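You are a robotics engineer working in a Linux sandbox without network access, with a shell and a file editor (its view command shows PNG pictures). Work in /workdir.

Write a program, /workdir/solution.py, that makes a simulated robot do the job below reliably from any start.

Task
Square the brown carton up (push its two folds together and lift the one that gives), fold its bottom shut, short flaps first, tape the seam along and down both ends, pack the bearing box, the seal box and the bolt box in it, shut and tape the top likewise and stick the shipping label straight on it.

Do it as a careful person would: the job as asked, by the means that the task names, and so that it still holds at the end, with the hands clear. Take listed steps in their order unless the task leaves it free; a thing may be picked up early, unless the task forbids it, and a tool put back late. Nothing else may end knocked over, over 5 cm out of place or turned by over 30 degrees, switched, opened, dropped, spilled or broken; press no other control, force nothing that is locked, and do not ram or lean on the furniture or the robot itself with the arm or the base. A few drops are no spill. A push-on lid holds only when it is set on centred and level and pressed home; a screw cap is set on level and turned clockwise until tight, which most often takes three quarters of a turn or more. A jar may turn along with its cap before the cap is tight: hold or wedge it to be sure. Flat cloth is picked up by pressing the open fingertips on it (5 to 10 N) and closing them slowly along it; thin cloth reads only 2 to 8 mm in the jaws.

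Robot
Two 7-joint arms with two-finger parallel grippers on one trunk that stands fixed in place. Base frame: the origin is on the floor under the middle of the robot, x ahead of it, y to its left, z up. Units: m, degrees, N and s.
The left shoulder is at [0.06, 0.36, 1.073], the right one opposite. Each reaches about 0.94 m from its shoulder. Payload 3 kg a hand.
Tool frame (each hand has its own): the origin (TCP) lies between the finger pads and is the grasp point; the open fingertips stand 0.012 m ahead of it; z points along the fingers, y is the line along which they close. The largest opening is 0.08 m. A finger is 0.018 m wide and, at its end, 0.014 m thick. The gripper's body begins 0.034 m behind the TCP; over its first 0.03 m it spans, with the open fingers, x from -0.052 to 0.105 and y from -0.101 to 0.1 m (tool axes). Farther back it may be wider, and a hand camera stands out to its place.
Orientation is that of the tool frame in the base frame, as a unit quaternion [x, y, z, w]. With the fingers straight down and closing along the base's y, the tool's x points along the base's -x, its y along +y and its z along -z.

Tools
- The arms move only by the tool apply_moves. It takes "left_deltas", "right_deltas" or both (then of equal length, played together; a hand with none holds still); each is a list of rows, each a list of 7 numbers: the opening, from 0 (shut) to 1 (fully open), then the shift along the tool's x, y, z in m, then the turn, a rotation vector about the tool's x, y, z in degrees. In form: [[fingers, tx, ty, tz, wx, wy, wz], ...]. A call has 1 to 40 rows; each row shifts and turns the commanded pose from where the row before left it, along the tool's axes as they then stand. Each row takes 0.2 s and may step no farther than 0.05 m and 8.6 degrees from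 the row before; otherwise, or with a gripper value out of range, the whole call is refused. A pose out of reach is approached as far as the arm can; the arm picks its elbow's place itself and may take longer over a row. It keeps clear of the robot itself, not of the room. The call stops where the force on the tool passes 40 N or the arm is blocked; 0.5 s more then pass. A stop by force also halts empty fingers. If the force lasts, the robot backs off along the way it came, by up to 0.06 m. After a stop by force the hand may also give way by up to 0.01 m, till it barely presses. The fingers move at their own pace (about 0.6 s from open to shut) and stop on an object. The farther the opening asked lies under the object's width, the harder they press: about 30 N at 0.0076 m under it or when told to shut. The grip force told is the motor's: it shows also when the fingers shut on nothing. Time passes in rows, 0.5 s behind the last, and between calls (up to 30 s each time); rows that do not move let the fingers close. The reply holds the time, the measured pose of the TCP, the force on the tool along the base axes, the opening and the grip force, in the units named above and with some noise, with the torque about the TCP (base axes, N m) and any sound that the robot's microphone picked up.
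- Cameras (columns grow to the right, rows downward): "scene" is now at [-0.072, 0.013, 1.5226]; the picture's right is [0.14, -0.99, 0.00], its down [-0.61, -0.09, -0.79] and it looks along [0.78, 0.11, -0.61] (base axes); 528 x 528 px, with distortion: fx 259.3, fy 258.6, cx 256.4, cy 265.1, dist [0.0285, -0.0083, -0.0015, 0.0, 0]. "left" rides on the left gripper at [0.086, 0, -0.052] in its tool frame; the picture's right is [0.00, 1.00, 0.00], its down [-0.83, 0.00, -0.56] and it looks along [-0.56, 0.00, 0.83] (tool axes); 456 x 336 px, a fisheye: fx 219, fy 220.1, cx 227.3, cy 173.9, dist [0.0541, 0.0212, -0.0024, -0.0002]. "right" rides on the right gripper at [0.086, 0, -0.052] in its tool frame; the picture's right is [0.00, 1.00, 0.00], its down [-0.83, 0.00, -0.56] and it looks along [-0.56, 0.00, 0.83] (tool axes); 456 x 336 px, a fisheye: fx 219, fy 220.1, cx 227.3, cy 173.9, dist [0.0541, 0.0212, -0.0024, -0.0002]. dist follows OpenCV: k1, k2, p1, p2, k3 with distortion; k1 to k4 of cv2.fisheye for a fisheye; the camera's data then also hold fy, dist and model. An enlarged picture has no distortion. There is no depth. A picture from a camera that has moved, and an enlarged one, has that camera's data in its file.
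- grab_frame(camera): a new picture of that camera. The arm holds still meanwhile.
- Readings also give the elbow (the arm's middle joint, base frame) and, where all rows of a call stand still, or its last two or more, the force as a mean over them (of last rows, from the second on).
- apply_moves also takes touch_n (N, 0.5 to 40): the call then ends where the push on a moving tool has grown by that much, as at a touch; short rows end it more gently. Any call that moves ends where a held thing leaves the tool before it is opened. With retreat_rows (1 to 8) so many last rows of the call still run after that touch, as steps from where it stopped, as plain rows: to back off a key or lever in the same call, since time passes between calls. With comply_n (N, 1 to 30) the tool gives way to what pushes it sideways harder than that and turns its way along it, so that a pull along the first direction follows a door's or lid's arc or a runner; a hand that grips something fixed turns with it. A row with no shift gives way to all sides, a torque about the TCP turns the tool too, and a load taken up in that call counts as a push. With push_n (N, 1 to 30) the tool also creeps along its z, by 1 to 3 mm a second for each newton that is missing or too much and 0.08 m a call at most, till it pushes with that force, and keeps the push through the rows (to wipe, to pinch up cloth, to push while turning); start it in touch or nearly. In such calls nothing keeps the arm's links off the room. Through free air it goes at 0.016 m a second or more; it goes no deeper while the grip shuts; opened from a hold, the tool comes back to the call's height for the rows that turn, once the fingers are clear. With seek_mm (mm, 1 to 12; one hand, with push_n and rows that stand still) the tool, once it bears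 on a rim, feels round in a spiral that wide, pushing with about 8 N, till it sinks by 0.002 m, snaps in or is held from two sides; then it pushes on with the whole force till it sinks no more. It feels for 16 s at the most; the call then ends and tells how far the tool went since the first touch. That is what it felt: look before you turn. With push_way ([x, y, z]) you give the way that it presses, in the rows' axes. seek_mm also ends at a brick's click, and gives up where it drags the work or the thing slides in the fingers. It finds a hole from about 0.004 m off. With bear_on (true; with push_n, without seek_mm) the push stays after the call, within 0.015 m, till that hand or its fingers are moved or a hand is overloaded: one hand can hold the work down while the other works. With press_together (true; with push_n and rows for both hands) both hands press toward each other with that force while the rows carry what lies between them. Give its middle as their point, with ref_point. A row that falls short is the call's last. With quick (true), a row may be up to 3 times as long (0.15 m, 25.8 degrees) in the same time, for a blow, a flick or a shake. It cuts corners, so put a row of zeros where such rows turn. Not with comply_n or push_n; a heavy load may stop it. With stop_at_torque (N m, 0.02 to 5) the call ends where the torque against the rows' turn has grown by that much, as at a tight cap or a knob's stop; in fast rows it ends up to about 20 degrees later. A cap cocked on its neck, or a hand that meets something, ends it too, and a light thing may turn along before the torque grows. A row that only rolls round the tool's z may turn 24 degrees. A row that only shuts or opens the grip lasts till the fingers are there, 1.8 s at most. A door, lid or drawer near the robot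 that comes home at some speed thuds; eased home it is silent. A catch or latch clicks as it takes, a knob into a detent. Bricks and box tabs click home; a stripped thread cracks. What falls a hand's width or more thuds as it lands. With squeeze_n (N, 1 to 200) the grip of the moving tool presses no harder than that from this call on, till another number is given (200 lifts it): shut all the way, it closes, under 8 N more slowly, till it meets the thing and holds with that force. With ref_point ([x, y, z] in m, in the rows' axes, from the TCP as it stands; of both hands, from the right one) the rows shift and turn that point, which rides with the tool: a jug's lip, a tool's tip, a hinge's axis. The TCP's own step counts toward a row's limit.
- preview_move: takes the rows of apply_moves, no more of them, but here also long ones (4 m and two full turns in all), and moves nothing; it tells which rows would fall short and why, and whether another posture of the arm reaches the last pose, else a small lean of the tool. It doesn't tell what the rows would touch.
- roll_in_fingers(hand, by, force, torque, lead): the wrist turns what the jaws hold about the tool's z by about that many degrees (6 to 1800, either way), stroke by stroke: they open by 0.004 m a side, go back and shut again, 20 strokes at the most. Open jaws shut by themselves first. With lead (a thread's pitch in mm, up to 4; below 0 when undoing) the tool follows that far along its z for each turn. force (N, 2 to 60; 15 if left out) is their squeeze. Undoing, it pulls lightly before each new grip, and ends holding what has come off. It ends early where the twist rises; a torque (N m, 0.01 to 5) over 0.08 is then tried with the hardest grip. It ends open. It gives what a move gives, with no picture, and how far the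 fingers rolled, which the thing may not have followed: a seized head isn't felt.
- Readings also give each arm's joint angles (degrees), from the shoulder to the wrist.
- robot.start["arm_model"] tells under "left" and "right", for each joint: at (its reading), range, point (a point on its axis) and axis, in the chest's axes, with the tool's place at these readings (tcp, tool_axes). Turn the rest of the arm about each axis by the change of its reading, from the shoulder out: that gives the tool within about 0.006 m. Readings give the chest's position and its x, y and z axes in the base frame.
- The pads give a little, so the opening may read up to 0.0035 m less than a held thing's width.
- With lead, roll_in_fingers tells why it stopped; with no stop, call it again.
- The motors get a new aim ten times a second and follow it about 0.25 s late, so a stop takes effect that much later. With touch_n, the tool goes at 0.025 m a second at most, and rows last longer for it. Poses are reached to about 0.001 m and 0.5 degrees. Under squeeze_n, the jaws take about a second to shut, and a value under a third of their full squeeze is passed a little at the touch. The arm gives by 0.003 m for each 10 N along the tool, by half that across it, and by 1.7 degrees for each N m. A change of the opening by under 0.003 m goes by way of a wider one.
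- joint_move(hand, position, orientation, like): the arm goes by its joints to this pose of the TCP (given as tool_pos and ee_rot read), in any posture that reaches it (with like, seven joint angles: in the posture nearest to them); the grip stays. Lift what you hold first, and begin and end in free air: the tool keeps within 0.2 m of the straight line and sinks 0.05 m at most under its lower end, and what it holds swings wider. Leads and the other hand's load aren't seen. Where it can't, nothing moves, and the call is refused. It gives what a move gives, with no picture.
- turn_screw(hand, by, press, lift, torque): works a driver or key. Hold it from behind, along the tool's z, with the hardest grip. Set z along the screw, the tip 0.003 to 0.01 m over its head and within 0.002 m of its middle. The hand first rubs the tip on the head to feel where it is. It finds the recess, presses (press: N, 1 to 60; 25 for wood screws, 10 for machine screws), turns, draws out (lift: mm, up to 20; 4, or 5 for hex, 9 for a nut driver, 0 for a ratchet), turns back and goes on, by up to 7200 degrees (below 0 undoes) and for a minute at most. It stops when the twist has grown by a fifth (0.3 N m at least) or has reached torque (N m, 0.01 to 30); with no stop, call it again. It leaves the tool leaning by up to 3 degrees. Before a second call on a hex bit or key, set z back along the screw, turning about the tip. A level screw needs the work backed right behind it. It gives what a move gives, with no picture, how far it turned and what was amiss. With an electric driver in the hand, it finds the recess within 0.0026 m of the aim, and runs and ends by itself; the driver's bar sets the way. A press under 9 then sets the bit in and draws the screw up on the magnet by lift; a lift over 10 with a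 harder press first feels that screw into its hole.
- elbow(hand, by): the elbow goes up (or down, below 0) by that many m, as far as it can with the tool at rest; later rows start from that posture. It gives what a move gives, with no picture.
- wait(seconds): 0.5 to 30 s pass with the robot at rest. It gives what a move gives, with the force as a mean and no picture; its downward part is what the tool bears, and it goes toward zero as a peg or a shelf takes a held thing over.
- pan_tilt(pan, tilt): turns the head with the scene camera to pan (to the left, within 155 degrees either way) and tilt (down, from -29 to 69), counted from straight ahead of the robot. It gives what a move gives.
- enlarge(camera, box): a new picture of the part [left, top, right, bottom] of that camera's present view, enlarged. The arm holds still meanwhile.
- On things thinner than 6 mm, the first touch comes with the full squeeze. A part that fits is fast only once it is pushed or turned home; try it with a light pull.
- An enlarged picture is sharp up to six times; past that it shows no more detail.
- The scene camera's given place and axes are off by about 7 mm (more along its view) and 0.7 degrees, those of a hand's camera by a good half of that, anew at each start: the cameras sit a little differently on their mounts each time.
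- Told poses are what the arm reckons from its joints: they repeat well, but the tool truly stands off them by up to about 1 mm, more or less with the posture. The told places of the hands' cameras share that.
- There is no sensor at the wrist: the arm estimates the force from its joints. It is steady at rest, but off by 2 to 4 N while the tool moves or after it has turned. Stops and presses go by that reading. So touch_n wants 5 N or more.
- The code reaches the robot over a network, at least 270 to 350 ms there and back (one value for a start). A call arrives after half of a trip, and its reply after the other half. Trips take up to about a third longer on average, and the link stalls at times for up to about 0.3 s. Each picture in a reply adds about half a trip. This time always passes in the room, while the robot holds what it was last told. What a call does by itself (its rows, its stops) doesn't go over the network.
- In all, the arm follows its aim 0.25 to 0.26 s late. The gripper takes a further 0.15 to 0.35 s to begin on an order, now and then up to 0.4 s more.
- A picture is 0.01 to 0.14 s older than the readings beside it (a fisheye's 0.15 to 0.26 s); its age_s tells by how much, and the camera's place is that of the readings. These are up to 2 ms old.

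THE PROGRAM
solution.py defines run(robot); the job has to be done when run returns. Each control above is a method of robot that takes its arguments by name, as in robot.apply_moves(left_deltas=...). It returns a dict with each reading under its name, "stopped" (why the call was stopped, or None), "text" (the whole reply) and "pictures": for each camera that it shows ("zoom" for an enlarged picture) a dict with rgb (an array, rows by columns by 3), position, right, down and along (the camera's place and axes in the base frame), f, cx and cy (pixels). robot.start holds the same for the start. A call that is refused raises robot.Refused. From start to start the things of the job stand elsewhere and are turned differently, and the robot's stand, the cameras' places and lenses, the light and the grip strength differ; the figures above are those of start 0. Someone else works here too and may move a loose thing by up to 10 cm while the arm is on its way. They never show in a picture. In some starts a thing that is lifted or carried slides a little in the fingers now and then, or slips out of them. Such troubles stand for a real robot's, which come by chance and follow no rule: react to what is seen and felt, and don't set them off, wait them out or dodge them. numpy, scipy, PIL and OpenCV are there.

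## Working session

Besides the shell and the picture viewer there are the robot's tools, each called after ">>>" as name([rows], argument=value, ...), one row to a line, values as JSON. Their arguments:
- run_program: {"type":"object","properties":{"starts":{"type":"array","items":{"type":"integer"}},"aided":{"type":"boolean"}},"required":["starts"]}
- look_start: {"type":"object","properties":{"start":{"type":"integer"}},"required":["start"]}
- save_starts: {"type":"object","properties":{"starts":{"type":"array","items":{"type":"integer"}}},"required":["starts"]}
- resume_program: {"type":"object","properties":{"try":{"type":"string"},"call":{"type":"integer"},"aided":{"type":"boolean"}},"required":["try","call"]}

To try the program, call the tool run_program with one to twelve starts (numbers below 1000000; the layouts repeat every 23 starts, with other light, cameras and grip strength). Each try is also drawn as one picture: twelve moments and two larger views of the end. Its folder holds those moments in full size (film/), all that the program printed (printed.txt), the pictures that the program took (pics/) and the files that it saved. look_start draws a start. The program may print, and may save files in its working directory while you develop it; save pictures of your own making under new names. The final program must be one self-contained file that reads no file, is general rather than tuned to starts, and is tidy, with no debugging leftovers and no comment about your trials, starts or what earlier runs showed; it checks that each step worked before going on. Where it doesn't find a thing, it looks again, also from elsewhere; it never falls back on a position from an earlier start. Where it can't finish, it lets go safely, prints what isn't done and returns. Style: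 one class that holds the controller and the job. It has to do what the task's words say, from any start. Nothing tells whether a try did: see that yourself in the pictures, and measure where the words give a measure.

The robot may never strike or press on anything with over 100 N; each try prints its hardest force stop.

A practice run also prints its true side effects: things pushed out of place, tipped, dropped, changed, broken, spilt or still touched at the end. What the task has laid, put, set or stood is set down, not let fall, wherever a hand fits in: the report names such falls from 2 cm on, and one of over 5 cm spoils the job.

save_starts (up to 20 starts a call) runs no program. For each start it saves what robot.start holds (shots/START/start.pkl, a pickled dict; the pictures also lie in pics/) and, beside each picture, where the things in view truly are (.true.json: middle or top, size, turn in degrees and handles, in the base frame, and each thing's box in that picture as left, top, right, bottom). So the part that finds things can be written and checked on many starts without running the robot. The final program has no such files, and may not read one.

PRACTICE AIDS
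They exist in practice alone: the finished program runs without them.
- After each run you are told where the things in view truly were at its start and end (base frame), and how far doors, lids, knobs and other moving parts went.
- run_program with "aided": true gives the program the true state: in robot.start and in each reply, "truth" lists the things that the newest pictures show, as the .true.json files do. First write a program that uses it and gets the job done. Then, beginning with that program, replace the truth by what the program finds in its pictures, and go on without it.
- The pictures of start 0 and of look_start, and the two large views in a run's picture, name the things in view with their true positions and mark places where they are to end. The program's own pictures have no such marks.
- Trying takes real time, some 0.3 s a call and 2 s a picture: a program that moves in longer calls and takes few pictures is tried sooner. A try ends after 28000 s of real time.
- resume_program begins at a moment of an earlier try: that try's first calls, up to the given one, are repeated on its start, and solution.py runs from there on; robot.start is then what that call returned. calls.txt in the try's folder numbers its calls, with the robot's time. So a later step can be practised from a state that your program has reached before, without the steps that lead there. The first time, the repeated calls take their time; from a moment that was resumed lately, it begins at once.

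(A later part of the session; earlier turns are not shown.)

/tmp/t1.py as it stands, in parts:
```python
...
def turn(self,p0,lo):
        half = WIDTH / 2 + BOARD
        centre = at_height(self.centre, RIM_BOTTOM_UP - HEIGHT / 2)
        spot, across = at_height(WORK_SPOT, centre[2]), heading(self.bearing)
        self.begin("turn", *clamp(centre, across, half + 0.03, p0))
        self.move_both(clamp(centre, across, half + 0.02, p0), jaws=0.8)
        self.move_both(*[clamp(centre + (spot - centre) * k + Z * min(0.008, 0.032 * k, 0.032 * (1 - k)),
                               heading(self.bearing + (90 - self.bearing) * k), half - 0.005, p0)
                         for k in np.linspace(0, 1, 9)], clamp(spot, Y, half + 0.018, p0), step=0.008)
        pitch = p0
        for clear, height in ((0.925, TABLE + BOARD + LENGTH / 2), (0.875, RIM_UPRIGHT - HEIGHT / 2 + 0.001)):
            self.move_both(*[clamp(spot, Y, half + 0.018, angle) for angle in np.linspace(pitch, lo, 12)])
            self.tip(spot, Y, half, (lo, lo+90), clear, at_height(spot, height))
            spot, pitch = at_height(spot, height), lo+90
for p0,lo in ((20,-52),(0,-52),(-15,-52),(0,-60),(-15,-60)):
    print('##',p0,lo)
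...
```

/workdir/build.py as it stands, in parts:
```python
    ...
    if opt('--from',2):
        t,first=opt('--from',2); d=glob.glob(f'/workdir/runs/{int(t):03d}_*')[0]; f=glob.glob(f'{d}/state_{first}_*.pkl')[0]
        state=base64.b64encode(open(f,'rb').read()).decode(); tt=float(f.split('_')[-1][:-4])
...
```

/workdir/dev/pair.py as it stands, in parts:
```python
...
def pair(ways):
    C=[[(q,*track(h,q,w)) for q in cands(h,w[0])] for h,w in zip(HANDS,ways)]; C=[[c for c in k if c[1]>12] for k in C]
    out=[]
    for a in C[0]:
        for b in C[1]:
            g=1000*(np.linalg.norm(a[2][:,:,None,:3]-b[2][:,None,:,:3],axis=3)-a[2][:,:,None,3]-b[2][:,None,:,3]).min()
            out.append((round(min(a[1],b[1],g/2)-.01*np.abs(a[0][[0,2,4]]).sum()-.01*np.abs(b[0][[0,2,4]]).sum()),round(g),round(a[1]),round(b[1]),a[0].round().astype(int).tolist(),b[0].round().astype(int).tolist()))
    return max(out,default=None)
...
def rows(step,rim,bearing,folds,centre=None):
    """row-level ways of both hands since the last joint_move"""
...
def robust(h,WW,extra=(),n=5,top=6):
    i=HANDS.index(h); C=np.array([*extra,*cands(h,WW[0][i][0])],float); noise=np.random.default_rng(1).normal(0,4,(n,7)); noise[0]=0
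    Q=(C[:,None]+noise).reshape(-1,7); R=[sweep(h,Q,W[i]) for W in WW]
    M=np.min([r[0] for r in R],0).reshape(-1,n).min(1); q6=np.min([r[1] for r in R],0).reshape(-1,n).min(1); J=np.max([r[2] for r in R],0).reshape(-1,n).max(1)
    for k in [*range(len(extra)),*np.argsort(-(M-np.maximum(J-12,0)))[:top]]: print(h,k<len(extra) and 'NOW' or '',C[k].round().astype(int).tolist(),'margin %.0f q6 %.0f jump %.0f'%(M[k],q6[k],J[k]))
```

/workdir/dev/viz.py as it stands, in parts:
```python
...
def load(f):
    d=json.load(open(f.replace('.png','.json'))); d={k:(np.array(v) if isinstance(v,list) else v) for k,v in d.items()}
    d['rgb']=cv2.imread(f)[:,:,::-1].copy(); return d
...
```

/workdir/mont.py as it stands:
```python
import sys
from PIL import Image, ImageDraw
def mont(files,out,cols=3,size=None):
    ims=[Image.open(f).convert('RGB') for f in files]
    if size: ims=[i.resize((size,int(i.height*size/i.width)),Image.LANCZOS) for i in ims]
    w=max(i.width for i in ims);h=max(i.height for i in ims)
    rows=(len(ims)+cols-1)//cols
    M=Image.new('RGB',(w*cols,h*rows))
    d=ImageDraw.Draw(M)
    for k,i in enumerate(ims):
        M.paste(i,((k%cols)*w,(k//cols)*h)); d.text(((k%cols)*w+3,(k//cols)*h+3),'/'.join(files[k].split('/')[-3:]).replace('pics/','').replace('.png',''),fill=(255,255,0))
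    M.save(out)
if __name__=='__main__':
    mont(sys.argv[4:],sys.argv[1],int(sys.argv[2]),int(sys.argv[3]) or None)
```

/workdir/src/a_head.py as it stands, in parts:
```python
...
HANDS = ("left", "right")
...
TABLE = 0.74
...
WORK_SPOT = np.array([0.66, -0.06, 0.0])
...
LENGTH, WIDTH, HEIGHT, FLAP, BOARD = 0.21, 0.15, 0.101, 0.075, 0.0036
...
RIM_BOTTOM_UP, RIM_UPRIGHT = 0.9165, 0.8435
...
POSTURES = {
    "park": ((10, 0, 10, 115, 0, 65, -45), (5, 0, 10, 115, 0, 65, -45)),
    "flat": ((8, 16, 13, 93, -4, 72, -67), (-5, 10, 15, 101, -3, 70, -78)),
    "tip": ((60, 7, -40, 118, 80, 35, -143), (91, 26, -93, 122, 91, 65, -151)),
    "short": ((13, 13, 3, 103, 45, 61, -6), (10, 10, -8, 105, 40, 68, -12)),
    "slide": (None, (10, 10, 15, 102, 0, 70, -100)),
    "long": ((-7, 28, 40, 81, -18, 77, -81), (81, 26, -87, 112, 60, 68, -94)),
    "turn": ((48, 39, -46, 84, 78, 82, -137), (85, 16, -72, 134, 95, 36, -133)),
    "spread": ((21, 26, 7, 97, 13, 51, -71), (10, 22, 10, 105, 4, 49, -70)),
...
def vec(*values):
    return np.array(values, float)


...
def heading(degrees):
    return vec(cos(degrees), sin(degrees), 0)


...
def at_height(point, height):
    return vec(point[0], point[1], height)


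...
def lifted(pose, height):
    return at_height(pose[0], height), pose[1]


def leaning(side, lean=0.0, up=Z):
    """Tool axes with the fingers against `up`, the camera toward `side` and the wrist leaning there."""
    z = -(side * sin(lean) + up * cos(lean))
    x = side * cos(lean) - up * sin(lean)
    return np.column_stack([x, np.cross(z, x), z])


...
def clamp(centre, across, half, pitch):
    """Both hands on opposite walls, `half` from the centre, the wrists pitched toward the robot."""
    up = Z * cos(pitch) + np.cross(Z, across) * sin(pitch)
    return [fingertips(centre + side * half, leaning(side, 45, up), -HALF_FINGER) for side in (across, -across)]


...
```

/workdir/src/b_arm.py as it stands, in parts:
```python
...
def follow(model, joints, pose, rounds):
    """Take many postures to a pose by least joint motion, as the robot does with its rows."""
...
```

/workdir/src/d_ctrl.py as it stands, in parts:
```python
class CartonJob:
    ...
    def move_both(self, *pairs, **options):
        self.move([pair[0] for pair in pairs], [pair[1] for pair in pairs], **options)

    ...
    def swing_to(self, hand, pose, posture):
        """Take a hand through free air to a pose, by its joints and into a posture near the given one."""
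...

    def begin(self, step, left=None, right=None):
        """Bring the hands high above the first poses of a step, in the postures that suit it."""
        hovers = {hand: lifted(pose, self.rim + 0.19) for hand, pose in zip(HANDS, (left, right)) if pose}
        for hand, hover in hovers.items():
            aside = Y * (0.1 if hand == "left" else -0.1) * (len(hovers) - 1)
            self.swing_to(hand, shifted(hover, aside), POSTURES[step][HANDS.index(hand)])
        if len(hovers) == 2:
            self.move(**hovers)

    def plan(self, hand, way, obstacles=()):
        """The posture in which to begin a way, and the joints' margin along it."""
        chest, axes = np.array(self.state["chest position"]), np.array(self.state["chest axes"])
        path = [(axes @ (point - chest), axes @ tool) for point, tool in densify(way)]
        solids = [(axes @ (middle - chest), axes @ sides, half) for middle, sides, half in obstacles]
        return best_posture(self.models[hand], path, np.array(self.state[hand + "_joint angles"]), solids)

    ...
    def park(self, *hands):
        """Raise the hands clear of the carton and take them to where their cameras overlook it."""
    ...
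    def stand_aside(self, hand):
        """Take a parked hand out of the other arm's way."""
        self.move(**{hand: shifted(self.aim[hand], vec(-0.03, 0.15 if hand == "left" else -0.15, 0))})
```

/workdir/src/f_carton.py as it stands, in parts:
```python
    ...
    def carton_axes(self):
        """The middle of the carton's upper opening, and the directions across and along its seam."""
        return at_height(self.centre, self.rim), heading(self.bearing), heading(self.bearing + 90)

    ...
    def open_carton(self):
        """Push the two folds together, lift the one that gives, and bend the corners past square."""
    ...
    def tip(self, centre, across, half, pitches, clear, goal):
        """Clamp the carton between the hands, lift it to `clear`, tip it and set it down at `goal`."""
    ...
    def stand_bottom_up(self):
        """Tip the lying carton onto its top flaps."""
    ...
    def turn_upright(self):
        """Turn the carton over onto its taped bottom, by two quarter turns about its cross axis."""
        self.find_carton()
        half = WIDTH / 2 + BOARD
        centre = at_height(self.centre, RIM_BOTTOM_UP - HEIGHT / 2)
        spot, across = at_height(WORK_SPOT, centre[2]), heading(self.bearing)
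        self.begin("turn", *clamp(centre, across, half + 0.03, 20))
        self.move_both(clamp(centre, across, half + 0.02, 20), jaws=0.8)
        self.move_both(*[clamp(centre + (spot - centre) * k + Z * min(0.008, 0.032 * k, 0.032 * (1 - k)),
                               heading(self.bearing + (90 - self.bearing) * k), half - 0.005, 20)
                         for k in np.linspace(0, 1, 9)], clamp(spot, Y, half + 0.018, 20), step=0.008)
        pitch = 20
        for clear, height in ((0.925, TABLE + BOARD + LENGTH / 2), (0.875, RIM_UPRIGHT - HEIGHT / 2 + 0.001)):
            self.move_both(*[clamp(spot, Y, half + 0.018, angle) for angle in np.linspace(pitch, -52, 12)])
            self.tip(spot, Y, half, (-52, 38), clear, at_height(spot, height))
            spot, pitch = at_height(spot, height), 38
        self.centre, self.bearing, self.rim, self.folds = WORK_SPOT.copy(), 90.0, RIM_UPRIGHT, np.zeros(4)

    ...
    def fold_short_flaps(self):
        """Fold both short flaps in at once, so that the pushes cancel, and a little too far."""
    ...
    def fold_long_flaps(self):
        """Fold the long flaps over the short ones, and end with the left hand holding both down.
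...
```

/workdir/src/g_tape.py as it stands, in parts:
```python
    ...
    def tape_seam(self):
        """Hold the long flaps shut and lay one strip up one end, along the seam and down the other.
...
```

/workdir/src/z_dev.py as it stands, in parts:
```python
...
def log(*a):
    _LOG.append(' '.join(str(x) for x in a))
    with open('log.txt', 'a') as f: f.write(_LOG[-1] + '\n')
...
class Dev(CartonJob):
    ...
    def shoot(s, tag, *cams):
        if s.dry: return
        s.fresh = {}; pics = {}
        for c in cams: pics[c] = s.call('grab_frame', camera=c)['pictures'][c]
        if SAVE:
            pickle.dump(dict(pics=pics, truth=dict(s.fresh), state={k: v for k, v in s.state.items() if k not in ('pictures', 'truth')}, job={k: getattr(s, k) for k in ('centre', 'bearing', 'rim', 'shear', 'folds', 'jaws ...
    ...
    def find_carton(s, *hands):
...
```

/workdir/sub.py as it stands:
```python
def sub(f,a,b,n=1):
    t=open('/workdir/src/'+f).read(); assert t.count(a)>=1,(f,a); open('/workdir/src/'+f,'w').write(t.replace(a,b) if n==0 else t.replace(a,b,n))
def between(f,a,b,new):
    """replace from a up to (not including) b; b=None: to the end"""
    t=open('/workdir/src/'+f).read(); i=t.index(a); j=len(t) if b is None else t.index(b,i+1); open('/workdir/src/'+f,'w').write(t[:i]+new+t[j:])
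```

```bash
cd /workdir && python3 - <<'E'
t=open('/tmp/t1.py').read()
t=t[:t.index('for p0,lo in')]+'''
for p0,lo in ((20,-52),(10,-52),(20,-60),(10,-60)):
    print('##',p0,lo)
    WW=[rows(lambda j:turn(j,p0,lo),RIM_BOTTOM_UP,b,[90]*4,c) for b,c in ((53,(.67,-.07,0)),(60,(.66,-.06,0)),(67,(.65,-.05,0)))]
    for i,h in enumerate(HANDS):
        try: robust(h,WW,top=2)
        except ValueError: print(h,'none')
    if (p0,lo)==(20,-52):
      for W in WW[:2]:
        Q=np.array([POSTURES['turn'][1]],float); o=[]
        for k,(p,R) in enumerate(W[1]):
            Q,_=follow(s.models['right'],Q,(p-vec(0,0,1.073),R),30 if k==0 else 2)
            if k%3==0 and k<40: o.append(Q[0].round().astype(int).tolist())
        print(str(o).replace(' ',''))
'''
open('/tmp/t1.py','w').write(t)
E
cd /tmp && time python3 /tmp/t1.py
```

```text
## 20 -52
left  [29, 43, -39, 64, 70, 101, -140] margin 22 q6 36 jump 12
left  [27, 42, -35, 64, 67, 100, -140] margin 20 q6 34 jump 13
right  [34, -16, -21, 142, 60, 13, -104] margin 15 q6 4 jump 22
right  [27, -15, -14, 142, 63, 15, -106] margin 13 q6 5 jump 20
[[55,-20,-41,145,42,7,-92],[60,-12,-35,141,46,2,-84],[103,23,-81,135,115,26,-134],[86,42,-63,133,136,39,-144],[83,43,-62,129,131,42,-142],[77,43,-62,126,120,54,-147],[69,47,-61,120,111,67,-151],[62,49,-61,115,102,75,-147],[55,52,-59,106,91,87,-128],[46,57,-55,93,84,101,-111],[36,63,-50,78,81,115,-94],[34,64,-48,73,82,119,-85],[38,58,-52,79,81,116,-89],[50,51,-58,94,82,100,-107]]
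[[56,-20,-44,142,46,14,-101],[64,-13,-40,139,52,8,-96],[82,9,-60,133,107,20,-142],[74,32,-53,131,130,37,-154],[71,34,-52,127,121,42,-151],[59,41,-51,117,103,63,-155],[54,43,-52,112,92,72,-141],[47,48,-50,102,82,86,-122],[38,55,-47,88,77,101,-105],[29,63,-42,73,76,116,-87],[31,59,-42,74,77,116,-83],[38,51,-47,85,75,107,-95],[49,43,-51,99,77,89,-112],[57,37,-54,111,85,72,-131]]
## 10 -52
left  [-18, 54, 52, 54, 6, 92, -110] margin 12 q6 0 jump 10
left  [-18, 53, 50, 54, 7, 92, -111] margin 12 q6 0 jump 10
right  [48, -18, -38, 141, 44, 20, -88] margin 19 q6 11 jump 19
right  [44, -17, -35, 141, 47, 21, -89] margin 18 q6 12 jump 17
## 20 -60
left  [27, 42, -35, 64, 67, 100, -140] margin 29 q6 36 jump 12
left  [23, 40, -27, 65, 62, 97, -139] margin 29 q6 32 jump 13
right  [27, -15, -14, 142, 63, 15, -106] margin 21 q6 5 jump 20
right  [25, -15, -13, 142, 63, 15, -107] margin 20 q6 5 jump 20
## 10 -60
left  [-18, 54, 52, 54, 6, 92, -110] margin 16 q6 0 jump 10
left  [-18, 53, 50, 54, 7, 92, -111] margin 16 q6 0 jump 10
right  [22, -14, -14, 140, 57, 26, -96] margin 26 q6 14 jump 14
right  [31, -15, -22, 140, 54, 24, -94] margin 27 q6 14 jump 15
real	0m37.306s
user	0m37.204s
sys	0m0.119s
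```

```bash
cd /workdir && python3 - <<'E'
from sub import *
sub('d_ctrl.py','def begin(self, step, left=None, right=None):','def begin(self, step, left=None, right=None, height=0.19):')
sub('d_ctrl.py','lifted(pose, self.rim + 0.19) for','lifted(pose, self.rim + height) for')
t=open('/tmp/t1.py').read()
t=t[:t.index('for p0,lo in')].replace('half + 0.03, p0))','half + 0.03, p0),height=HH)')+'''
for p0,lo,HH in ((20,-52,.1),(10,-52,.1),(10,-58,.1),(0,-58,.1),(15,-58,.12)):
    print('##',p0,lo,HH)
    WW=[rows(lambda j:turn(j,p0,lo),RIM_BOTTOM_UP,b,[90]*4,c) for b,c in ((53,(.67,-.07,0)),(60,(.66,-.06,0)),(67,(.65,-.05,0)))]
    for i,h in enumerate(HANDS):
        try: robust(h,WW,top=2)
        except ValueError: print(h,'none')
'''
open('/tmp/t1.py','w').write(t)
E
./build.py --first 5; cd /tmp && time python3 /tmp/t1.py
```

```text
## 20 -52 0.1
left  [31, 47, -37, 71, 71, 95, -148] margin 21 q6 36 jump 13
left  [35, 49, -45, 71, 76, 98, -149] margin 19 q6 39 jump 12
right  [73, -8, -59, 139, 94, 10, -140] margin 22 q6 8 jump 11
right  [69, -7, -55, 139, 95, 11, -140] margin 21 q6 8 jump 11
## 10 -52 0.1
left  [29, 53, -40, 60, 70, 103, -137] margin 22 q6 38 jump 12
left  [26, 51, -34, 61, 65, 101, -137] margin 20 q6 35 jump 13
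right  [65, -8, -54, 140, 76, 18, -118] margin 21 q6 14 jump 13
right  [62, -7, -51, 140, 77, 19, -118] margin 20 q6 14 jump 13
## 10 -58 0.1
left  [26, 51, -34, 61, 65, 101, -137] margin 29 q6 36 jump 12
left  [23, 49, -28, 61, 61, 98, -136] margin 28 q6 33 jump 13
right  [62, -7, -51, 140, 77, 19, -118] margin 29 q6 14 jump 13
right  [61, -7, -50, 140, 77, 19, -118] margin 28 q6 14 jump 13
## 0 -58 0.1
left  [9, 55, -3, 46, 41, 102, -120] margin -40 q6 22 jump 16
left  [12, 55, -9, 46, 46, 104, -121] margin -42 q6 26 jump 15
right  [61, -6, -54, 139, 68, 29, -105] margin 29 q6 23 jump 12
right  [65, -7, -58, 139, 67, 28, -104] margin 29 q6 23 jump 12
## 15 -58 0.12
left  [28, 48, -36, 65, 68, 99, -141] margin 29 q6 36 jump 12
left  [26, 46, -31, 65, 64, 97, -140] margin 29 q6 34 jump 13
right  [60, -10, -47, 141, 76, 13, -119] margin 28 q6 8 jump 14
right  [62, -11, -49, 141, 75, 13, -119] margin 28 q6 8 jump 14
real	0m41.141s
user	0m41.176s
sys	0m0.100s
```

```bash
cd /workdir && python3 - <<'E'
from sub import *
between('f_carton.py','        self.begin("turn"','        self.centre, self.bearing, self.rim, self.folds = WORK_SPOT.copy(), 90.0','''        pitch = 12
        self.begin("turn", *clamp(centre, across, half + 0.03, pitch), height=0.1)
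        self.move_both(clamp(centre, across, half + 0.02, pitch), jaws=0.8)
        self.move_both(*[clamp(centre + (spot - centre) * k + Z * min(0.008, 0.032 * k, 0.032 * (1 - k)),
                               heading(self.bearing + (90 - self.bearing) * k), half - 0.005, pitch)
                         for k in np.linspace(0, 1, 9)], clamp(spot, Y, half + 0.018, pitch), step=0.008)
        for clear, height in ((0.925, TABLE + BOARD + LENGTH / 2), (0.875, RIM_UPRIGHT - HEIGHT / 2 + 0.001)):
            self.move_both(*[clamp(spot, Y, half + 0.018, angle) for angle in np.linspace(pitch, -56, 12)])
            self.tip(spot, Y, half, (-56, 34), clear, at_height(spot, height))
            spot, pitch = at_height(spot, height), 34
''')
sub('a_head.py','"turn": ((48, 39, -46, 84, 78, 82, -137), (85, 16, -72, 134, 95, 36, -133)),','"turn": ((28, 50, -36, 64, 66, 100, -139), (62, -7, -51, 140, 77, 19, -118)),')
E
./build.py --first 5; cat > /tmp/t1.py <<'E'
exec(open('/workdir/dev/pair.py').read())
Dev.give=lambda s,h:np.array([0,.01 if h=='left' else -.01,0])
Dev.turn_to=lambda *a:None
def chk(name,WW):
    print('##',name)
    for i,h in enumerate(HANDS): robust(h,WW,[POSTURES[name][i]],top=1)
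C=[(.67,-.07,0),(.66,-.06,0),(.65,-.05,0)]
chk('turn',[rows(lambda j:j.turn_upright(),RIM_BOTTOM_UP,b,[90]*4,c) for b,c in zip((53,60,67),C)])
chk('long',[rows(lambda j:j.fold_long_flaps(),rim,b,[f,f,59,59],c) for rim,f in((RIM_BOTTOM_UP,0),(RIM_UPRIGHT,-15)) for b,c in zip((55,60,65),C)])
chk('short',[rows(lambda j:j.fold_short_flaps(),rim,b,[0,0,f,f],c) for rim,f in((RIM_BOTTOM_UP,0),(RIM_UPRIGHT,-37)) for b,c in zip((-5,0,5),C)])
chk('tip',[rows(lambda j:j.stand_bottom_up(),RIM_BOTTOM_UP,b,[0]*4,c) for b,c in zip((-8,0,8),[(.68,-.09,0),(.66,-.06,0),(.64,-.02,0)])])
chk('flat',[rows(lambda j:j.open_carton(),RIM_BOTTOM_UP,b,[0]*4,c) for b,c in zip((-4,0,4),C)])
E
cd /tmp && time python3 /tmp/t1.py
```

```text
## turn
left NOW [28, 50, -36, 64, 66, 100, -139] margin 28 q6 36 jump 12
left  [28, 50, -36, 63, 67, 100, -139] margin 28 q6 36 jump 12
right NOW [62, -7, -51, 140, 77, 19, -118] margin 26 q6 13 jump 13
right  [63, -7, -52, 140, 80, 17, -121] margin 26 q6 13 jump 13
## long
left NOW [-7, 28, 40, 81, -18, 77, -81] margin 26 q6 15 jump 12
left  [-6, 35, 45, 74, -24, 81, -88] margin 26 q6 15 jump 12
right NOW [81, 26, -87, 112, 60, 68, -94] margin 16 q6 46 jump 8
right  [-78, 51, 97, 119, -41, 49, -22] margin 30 q6 9 jump 7
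## short
left NOW [13, 13, 3, 103, 45, 61, -6] margin 30 q6 31 jump 5
left  [9, 16, -4, 97, 43, 73, -40] margin 30 q6 33 jump 5
right NOW [10, 10, -8, 105, 40, 68, -12] margin 30 q6 41 jump 4
right  [-8, 8, 1, 107, 42, 72, -44] margin 30 q6 38 jump 4
## tip
left NOW [60, 7, -40, 118, 80, 35, -143] margin 23 q6 21 jump 13
left  [55, 15, -49, 110, 78, 56, -149] margin 25 q6 20 jump 12
right NOW [91, 26, -93, 122, 91, 65, -151] margin 19 q6 56 jump 9
right  [67, -5, -71, 126, 67, 43, -149] margin 28 q6 34 jump 11
## flat
left NOW [8, 16, 13, 93, -4, 72, -67] margin 30 q6 28 jump 5
left  [19, 15, -8, 94, 2, 71, -83] margin 30 q6 30 jump 5
right NOW [-5, 10, 15, 101, -3, 70, -78] margin 30 q6 28 jump 5
right  [6, 7, -7, 104, 1, 69, -87] margin 30 q6 28 jump 5
real	0m26.867s
user	0m26.831s
sys	0m0.123s
```

```bash
cd /workdir && sed -i "s#d=glob.glob(f'/workdir/runs/{int(t):03d}_\*')\[0\]#d=glob.glob(f'/workdir/runs/{t}*' if '_' in t else f'/workdir/runs/{int(t):03d}_*')[0]#" build.py && cat > exp/x6.py <<'E'
def walls(j):
    top,across,along=j.carton_axes()
    j.park()
    for hand,side in (('right',-along),('left',along)):
        # camera looks at the wall from outside
        ax=leaning(side,12); pose=(top+side*0.13+Z*0.11,ax)
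        q,m=j.plan(hand,[pose]); j.stand_aside('left' if hand=='right' else 'right'); j.swing_to(hand,pose,q); j.shoot('wall',hand); j.park()
def tape(j):
    j.tape_seam(); j.find_carton(); walls(j)
EXPERIMENT={6:tape,15:tape}
E
./build.py --from 058_start3 5 --to 7 --exp exp/x6.py
```

```text
resume 058_start3 call ['63', '156.4', 's', 'apply_moves']
```

>>> resume_program(try="058_start3", call=63, aided=true)

```text
start 3: the program ran to its end; ended at 406 s after 99 calls; force stops 0; side effects: none; picture: runs/059_start3/film.png
truly, at the start (base frame, m): bearing box middle [0.669, 0.358, 0.752], turned -86.0 degrees; brown carton inside top [0.631, 0.051, 0.818], turned -98.0 degrees; seal box middle [0.623, 0.212, 0.75], turned -89.0 degrees; bolt box middle [0.901, 0.151, 0.757], turned -84.0 degrees; shipping label middle [0.76, 0.255, 0.815], turned -98.0 degrees; brown carton back bottom flap middle [0.568, -0.091, 0.751], turned to 0.0 degrees (shut 90.0, open 0.0); brown carton back wall middle [0.656, -0.103, 0.751], turned to 178.0 degrees (shut 90.0, open 0.0); brown carton front bottom flap middle [0.587, 0.057, 0.742], turned to 0.0 degrees (shut 90.0, open 0.0); brown carton left bottom flap middle [0.595, 0.086, 0.748], turned to 0.0 degrees (shut 90.0, open 0.0); brown carton back top flap middle [0.744, -0.115, 0.751], turned to 0.0 degrees (shut 90.0, open 0.0); brown carton left wall middle [0.679, 0.075, 0.748], turned to 2.0 degrees (shut 90.0, open 0.0); brown carton front top flap middle [0.764, 0.034, 0.742], turned to 0.0 degrees (shut 90.0, open 0.0); brown carton left top flap middle [0.764, 0.064, 0.748], turned to 0.0 degrees (shut 90.0, open 0.0); blue tape gun middle [0.781, -0.34, 0.769], turned 10.0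 degrees
truly, at the end (base frame, m): brown carton middle [0.619, -0.131, 0.866], turned -30.0 degrees; bearing box middle [0.669, 0.358, 0.752], turned -86.0 degrees; brown carton inside top [0.657, -0.064, 0.911], turned -30.0 degrees; seal box middle [0.623, 0.212, 0.75], turned -89.0 degrees; bolt box middle [0.901, 0.151, 0.757], turned -84.0 degrees; shipping label middle [0.76, 0.255, 0.815], turned -98.0 degrees; brown carton right bottom flap middle [0.721, -0.098, 0.913], turned to 89.8 degrees (shut 90.0, open 0.0); brown carton right wall middle [0.753, -0.118, 0.866], turned to 87.5 degrees (shut 90.0, open 0.0); brown carton back bottom flap middle [0.682, -0.034, 0.917], turned to 90.1 degrees (shut 90.0, open 0.0); brown carton front bottom flap middle [0.638, -0.098, 0.917], turned to 90.1 degrees (shut 90.0, open 0.0); brown carton back wall middle [0.701, 0.0, 0.866], turned to 92.5 degrees (shut 90.0, open 0.0); brown carton left bottom flap middle [0.6, -0.033, 0.913], turned to 89.8 degrees (shut 90.0, open 0.0); brown carton right top flap middle [0.753, -0.119, 0.782], turned to 0.0 degrees (shut 90.0, open 0.0); brown carton left wall middle [0.567, -0.013, 0.866], turned to 87.5 degrees (shut 90.0, open 0.0); brown carton back top flap middle [0.701, 0.0, 0.778], turned to -0.4 degrees (shut 90.0, open 0.0); brown carton front top flap middle [0.62, -0.13, 0.778], turned to 1.1 degrees (shut 90.0, open 0.0)
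truly, parts that move: brown carton back bottom flap turns from 90 (shut) to 0 (open) degrees: 0 at the start, -0.1 to 90.3 on the way, 90.1 at the end; brown carton back wall turns from 90 (shut) to 0 (open) degrees: 178 at the start, 45 to 178 on the way, 92.5 at the end; brown carton front bottom flap turns from 90 (shut) to 0 (open) degrees: 0 at the start, -0.1 to 90.5 on the way, 90.1 at the end; brown carton left bottom flap turns from 90 (shut) to 0 (open) degrees: 0 at the start, 0 to 110.5 on the way, 89.8 at the end; brown carton back top flap turns from 90 (shut) to 0 (open) degrees: 0 at the start, -3.3 to 2.6 on the way, -0.4 at the end; brown carton left wall turns from 90 (shut) to 0 (open) degrees: 2 at the start, 2 to 135 on the way, 87.5 at the end; brown carton front top flap turns from 90 (shut) to 0 (open) degrees: 0 at the start, 0 to 3.5 on the way, 1.1 at the end; brown carton left top flap turns from 90 (shut) to 0 (open) degrees: 0 at the start, 0 to 0 on the way, 0 at the end
rips 14
```

```bash
cd /workdir && grep -n -E "tape|TEXT|press|FAIL|gun" runs/059_start3/log.txt | cut -c1-150 | sed -n 1,70p; ls runs/059_start3/ runs/059_start3/pics | tr '\n' ' '
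```

```text
30:    gun [[0.692, -0.372, 0.769]] 10.0 0
32:  take_gun:653         jm right [-21  37  28  80 -18  74   0]
33:  take_gun:654         t237 | r [ 751 -361  829] e[-0.4  0.3 -0.1] F[ 2 -1  1] o64 w87.5[90.3,90.3,90.0,90.0]
34:  take_gun:655         t239 | r [ 751 -362  769] e[-0.2 -0.   0.1] F[0 0 1] o64 w87.5[90.3,90.3,90.0,90.0]
35:  take_gun:656         t241 | r [ 751 -362  769] e[-0.3  0.1  0.2] F[1 1 2] o22 w87.5[90.3,90.3,90.0,90.0]
36:  take_gun:658         t244 | r [ 751 -361  869] e[-0.5  0.2 -0.2] F[ 0  0 -5] o22 w87.5[90.3,90.3,90.0,90.0]
37:  take_gun:659         t251 | r [ 740 -240 1080] e[ 0.4 -0.1 -0. ] F[-2  0 -6] o22 w87.5[90.3,90.3,90.0,90.0]
38:    gun in hand: handle [ 0.0588 -0.0004  0.0056] centre [-0.0339  0.0164 -0.0036]
39:  tape_seam:696        t254 | r [ 920 -216  947] e[-0.2  0.6  0.8] F[-1  2 -6] o22 w87.5[90.3,90.3,90.0,90.0]
40:  press_tape_on:681    t256 | r [ 912 -211  946] e[ 0.2  0.1 -0.5] F[ 2  3 -6] o22 w87.5[90.3,90.3,90.0,90.0]
41:  press_tape_on:681    t257 | r [ 910 -211  947] e[ 0.2 -0.4  0.4] F[ 2  2 -6] o22 w87.5[90.3,90.3,90.0,90.0]
42:  press_tape_on:681    t258 | r [ 909 -211  946] e[ 0.2 -0.7 -0.3] F[ 2  2 -6] o22 w87.5[90.3,90.3,90.0,90.0]
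43:  press_tape_on:681    t260 | r [ 908 -210  946] e[ 0.7 -0.7  0.3] F[ 4  1 -5] o22 w87.5[90.3,90.3,90.0,90.0]
44:      TEXT ['heard: rip']
45:  press_tape_on:681    t261 | r [ 908 -210  946] e[ 1.6 -1.5 -0.1] F[ 6  0 -6] o22 w87.5[90.3,90.3,90.0,90.0]
46:      TEXT ['heard: rip, rip']
47:  tape_seam:698        t265 | r [ 906 -209  979] e[ 1.  -1.4 -0.8] F[ 4  0 -8] o22 w87.4[90.3,90.3,90.0,90.0]
48:  tape_seam:699        t278 | r [ 747 -116 1117] e[ 0.4 -0.1  0.1] F[ 1  0 -6] o22 w87.4[90.3,90.3,90.0,90.0]
49:  press_tape_on:681    t279 | r [ 747 -116 1115] e[-0.4 -0.  -0.4] F[-1  0 -6] o22 w87.4[90.3,90.3,90.0,90.0]
50:  press_tape_on:681    t280 | r [ 747 -116 1114] e[ 0.3 -0.3 -0. ] F[-1  1 -6] o22 w87.4[90.3,90.3,90.0,90.0]
51:  press_tape_on:681    t281 | r [ 747 -116 1112] e[ 0.1 -0.1 -0.3] F[-2  0 -6] o22 w87.4[90.3,90.3,90.0,90.0]
52:  press_tape_on:681    t282 | r [ 747 -116 1110] e[-0.1 -0.4 -0.3] F[-2  0 -5] o22 w87.4[90.3,90.3,90.0,90.0]
53:  press_tape_on:681    t284 | r [ 747 -116 1110] e[-0.2 -0.2  0.8] F[-2  0 -1] o22 w87.4[90.3,90.3,90.0,90.0]
54:      TEXT ['heard: rip']
55:  press_tape_on:681    t285 | r [ 747 -116 1110] e[-0.4  0.2  2. ] F[-2  1  2] o22 w87.4[90.3,90.3,90.0,90.0]
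56:      TEXT ['heard: rip, rip, rip, rip']
57:  tape_seam:702        t293 | r [ 689  -82 1107] e[0.3 0.1 4. ] F[2 1 5] o22 w87.4[90.3,90.3,90.0,90.0]
58:  tape_seam:704        t298 | l [702   5 956] e[0.  0.5 0.2] F[-5 -1  3] o36 w87.4[90.3,90.3,90.0,90.0]
59:  tape_seam:706        t300 | l [693 -11 935] e[1.1 1.3 8.5] F[-6  4 16] o80 w87.4[90.3,90.3,90.0,90.0]
60:      TEXT ['heard: rip, rip']
61:      TEXT ['heard: rip, rip']
62:      TEXT ['heard: rip, rip']
63:  tape_seam:707        t322 | r [ 525   14 1098] e[0.1 0.1 1.8] F[1 1 2] o22 w87.4[90.3,90.3,90.0,90.0]
64:  tape_seam:709        t332 | r [405  82 976] e[-0.4 -0.4 -0.3] F[-1  2 -4] o22 w87.4[90.3,90.3,90.0,90.0]
65:  press_tape_on:681    t333 | r [407  82 977] e[-0.5  0.1  0.5] F[-3  2 -4] o22 w87.4[90.3,90.3,90.0,90.0]
66:  press_tape_on:681    t334 | r [409  81 977] e[-0.2  0.3  0.3] F[-3  1 -3] o22 w87.4[90.3,90.3,90.0,90.0]
67:  press_tape_on:681    t335 | r [410  80 976] e[-0.6  0.4 -0. ] F[-4  2 -3] o22 w87.4[90.3,90.3,90.0,90.0]
68:  press_tape_on:681    t337 | r [411  79 976] e[-0.3  0.2  0.1] F[-3  1 -3] o22 w87.4[90.3,90.3,89.9,89.9]
69:  press_tape_on:681    t338 | r [412  79 976] e[-1.5  0.8 -0.3] F[-5  2 -3] o22 w87.4[90.3,90.3,89.9,89.9]
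70:      TEXT ['heard: rip']
71:  press_tape_on:681    t339 | r [412  78 976] e[-1.9  0.9 -0. ] F[-6  2 -3] o22 w87.4[90.2,90.2,89.9,89.9]
72:      TEXT ['heard: rip, rip']
73:  tape_seam:712        t344 | r [414  78 940] e[-1.7  1.1  0.5] F[-6  3 -2] o22 w87.4[90.2,90.2,89.9,89.9]
74:  tape_seam:714        t354 | r [ 458   52 1010] e[-0.2 -0.1 -0.1] F[-3  0 -5] o23 w87.5[90.2,90.2,89.9,89.9]
75:  tape_seam:714        t356 | r [ 464   48 1016] e[-0.2 -0.3 -0.1] F[-3  4 -5] o23 w87.5[90.2,90.2,89.9,89.9]
76:  tape_seam:714        t358 | r [ 470   45 1022] e[-0.7  0.   0.1] F[-1  3 -4] o23 w87.5[90.2,90.2,89.9,89.9]
77:  tape_seam:714        t360 | r [ 478   41 1027] e[-0.2 -0.1  0.3] F[-3  1 -6] o23 w87.5[90.2,90.2,89.9,89.9]
78:  tape_seam:714        t362 | r [ 484   37 1032] e[-0.7  0.1 -0.1] F[-2  3 -6] o23 w87.5[90.2,90.2,89.9,89.9]
79:  tape_seam:714        t364 | r [ 492   33 1036] e[0.1 0.  0.3] F[-1  3 -5] o23 w87.5[90.2,90.2,89.9,89.9]
80:      TEXT ['heard: snap']
81:  tape_seam:714        t366 | r [ 500   28 1040] e[0.3 0.2 0.1] F[-2  3 -4] o23 w87.5[90.2,90.2,89.8,89.8]
82:  tape_seam:717        t369 | r [ 516   18 1172] e[ 0.5 -0.4 -0.2] F[-2  2 -5] o23 w87.5[90.1,90.1,89.8,89.8]
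83:  tape_seam:719        t371 | l [712  22 986] e[0.1 0.2 0.2] F[-5 -4  1] o80 w87.5[90.1,90.1,89.8,89.8]
84:  put_gun_back:666     t382 | r [ 751 -361  789] e[-0.1  0.8  0.2] F[ 0  0 -2] o22 w87.5[90.1,90.1,89.8,89.8]
85:  put_gun_back:667     t384 | r [ 752 -362  772] e[ 0.7 -0.2  1.5] F[3 0 0] o22 w87.5[90.1,90.1,89.8,89.8]
86:  put_gun_back:668     t386 | r [ 751 -361  771] e[ 0.3  0.1 -0.2] F[1 0 2] o56 w87.5[90.1,90.1,89.8,89.8]
87:  put_gun_back:669     t388 | r [ 752 -362  970] e[ 0.4 -0.   0.5] F[ 1 -1  0] o56 w87.5[90.1,90.1,89.8,89.8]
93:      TEXT ['right hand out of reach, approached as far as the arm can: row 2 (row 2: the arm is stretched; short by 0.03 m and 0.0 degrees)']
95:FAILED a pose was out of reach {'left': array([  4, -17,   6, 124,   8,  68, -53]), 'right': array([  12,   62,   15,   23,   -4,  104, -132])}
runs/059_start3/: calls.txt film film.png log.txt pics printed.txt see_005_stand.pkl see_006_stand.pkl see_007_stand.pkl see_008_gun.pkl see_009_held.pkl see_010_stand.pkl see_011_wall.pkl see_012_fail.pkl solution.py state_5_156.4.pkl state_6_223.1.pkl  runs/059_start3/pics: 091_left.json 091_left.png 092_right.json 092_right.png 103_left.json 103_left.png 104_right.json 104_right.png 124_right.json 124_right.png 126_right.json 126_right.png 134_right.json 134_right.png 191_left.json 191_left.png 192_right.json 192_right.png 196_right.json 196_right.png 198_scene.json 198_scene.png 199_left.json 199_left.png 200_right.json 200_right.png 
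```

```bash
cd /workdir && R=runs/059_start3/pics; python3 mont.py /tmp/m.png 3 520 $R/191_left.png $R/192_right.png $R/196_right.png $R/198_scene.png $R/134_right.png $R/126_right.png
```

```text
(no output)
```

View /tmp/m.png

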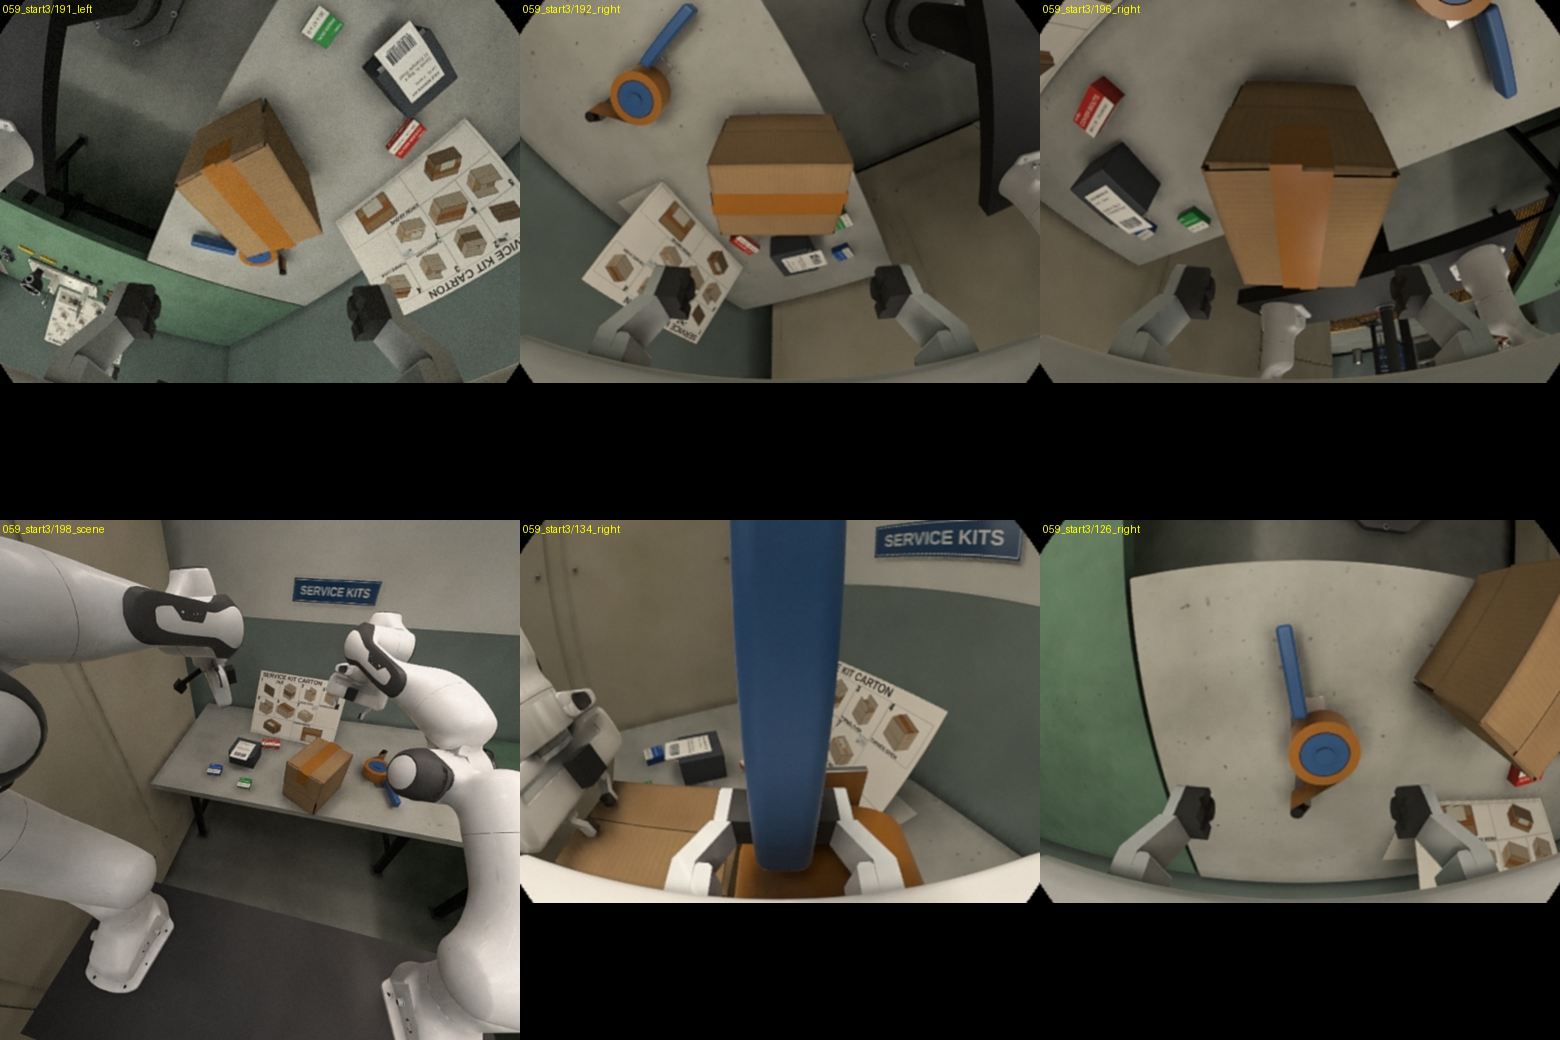

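```bash
cd /workdir; ls runs/058_start1/*.pkl | grep see | sed 's/.*see_//' | tr '\n' ' '; python3 - <<'E'
import pickle,glob,cv2,numpy as np
ims=[]
for d in ('058_start1','058_start2','058_start3','057_start9'):
    f=sorted(glob.glob(f'runs/{d}/see_*boxes.pkl'))[0]; ims.append(pickle.load(open(f,'rb'))['pics']['left']['rgb'])
m=np.vstack([np.hstack(ims[:2]),np.hstack(ims[2:])]); cv2.imwrite('/tmp/m.png',cv2.resize(m[...,::-1],None,fx=1.7,fy=1.7,interpolation=cv2.INTER_CUBIC))
D=pickle.load(open(f,'rb')); print({k:v for k,v in D['pics']['left'].items() if k!='rgb'})
for k in ('bolt box','shipping label','label feeder'): print(D['truth'][k])
E
```

```text
000_flat.pkl 001_flat.pkl 002_lying.pkl 003_lying.pkl 004_stand.pkl 005_stand.pkl 006_stand.pkl 007_stand.pkl 008_gun.pkl 009_held.pkl 010_stand.pkl 011_stand.pkl 012_stand.pkl 013_stand.pkl 014_stand.pkl 015_stand.pkl 016_boxes.pkl 017_stand.pkl 018_boxes.pkl 019_stand.pkl 020_boxes.pkl 021_boxes.pkl 022_stand.pkl 023_stand.pkl 024_stand.pkl 025_stand.pkl 026_stand.pkl 027_stand.pkl 028_gun.pkl 029_held.pkl 030_stand.pkl 031_boxes.pkl 032_label.pkl 033_stand.pkl {'position': array([0.6269, 0.2703, 1.1394]), 'right': array([1.9e-03, 1.0e+00, 3.0e-04]), 'down': array([ 0.9255, -0.0018,  0.3786]), 'along': array([ 3.786e-01, -5.000e-04, -9.255e-01]), 'f': 219.0, 'cx': 227.3, 'cy': 173.9, 'fy': 220.1, 'dist': array([ 0.0541,  0.0212, -0.0024, -0.0002]), 'model': 'fisheye', 'age_s': 0.183}
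{'name': 'bolt box', 'centre': [0.91, 0.175, 0.757], 'size': [0.085, 0.045, 0.034], 'yaw': -93.0, 'tilt': 0, 'foot_top_z': [0.74, 0.774]}
{'name': 'shipping label', 'centre': [0.815, 0.335, 0.815], 'size': [0.076, 0.114, 0.0], 'yaw': -90.0, 'tilt': 0, 'foot_top_z': [0.814, 0.816]}
{'name': 'label feeder', 'centre': [0.841, 0.335, 0.777], 'size': [0.12, 0.118, 0.075], 'yaw': -90.0, 'tilt': 0, 'foot_top_z': [0.74, 0.815]}
```

View /tmp/m.png

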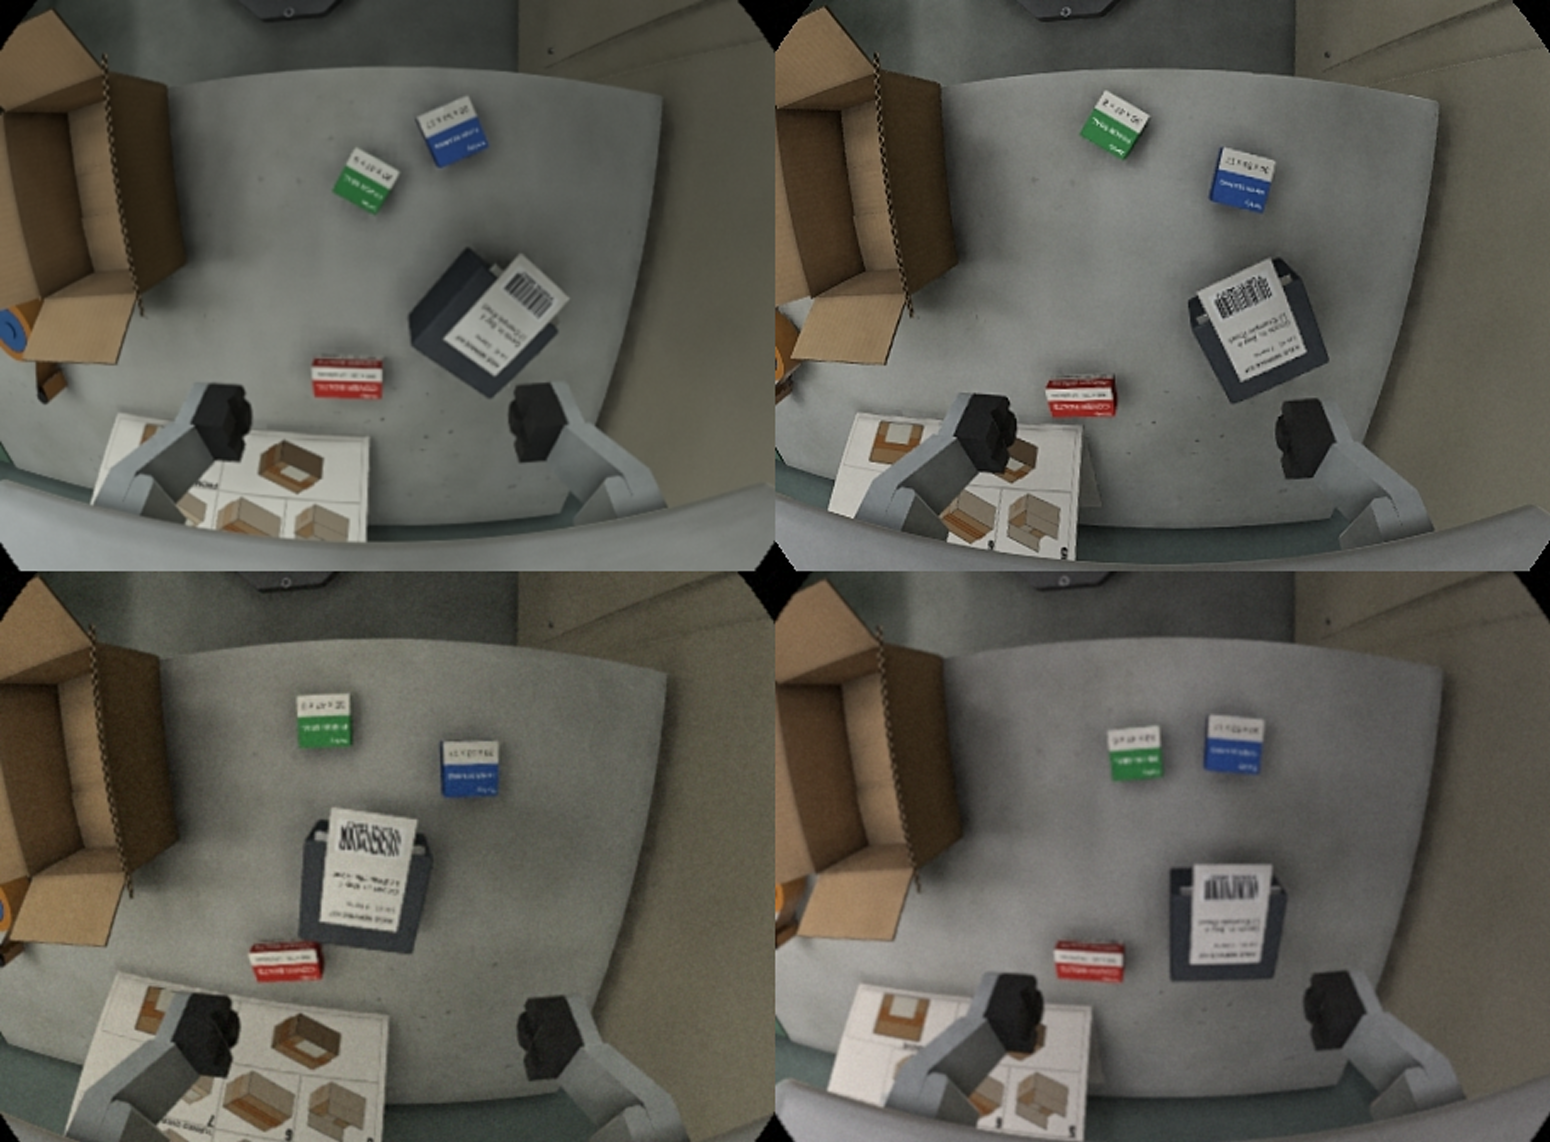

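```bash
cd /workdir && cat > /tmp/c1.py <<'E'
import pickle,glob,cv2,numpy as np
def tint(rgb):
    L=np.log(cv2.GaussianBlur(rgb.astype(np.float32),(0,0),0.8)+4); return L[...,0]-L[...,1],L[...,1]-L[...,2],L[...,1]
rows=[]
for d,n in (('058_start1','000'),('058_start3','004'),('058_start2','015'),('058_start3','002')):
    D=pickle.load(open(glob.glob(f'runs/{d}/see_{n}*')[0],'rb')); r=[]
    for h in ('left','right'):
        rgb=D['pics'][h]['rgb']; a,b,g=tint(rgb); s=a+b
        r+=[rgb[:260],cv2.applyColorMap(np.clip(s*255/1.2,0,255).astype(np.uint8),cv2.COLORMAP_TURBO)[:260,:,::-1]]
    rows.append(np.hstack(r))
cv2.imwrite('/tmp/m.png',np.vstack(rows)[...,::-1])
print({(p['f'],p['fy'],p['cx'],p['cy'],*p['dist']) for i in range(23) for p in [pickle.load(open(f'shots/{i}/start.pkl','rb'))['pictures']['left']]})
E
python3 /tmp/c1.py
```

```text
{(219.0, 220.1, 227.3, 173.9, np.float64(0.0541), np.float64(0.0212), np.float64(-0.0024), np.float64(-0.0002))}
```

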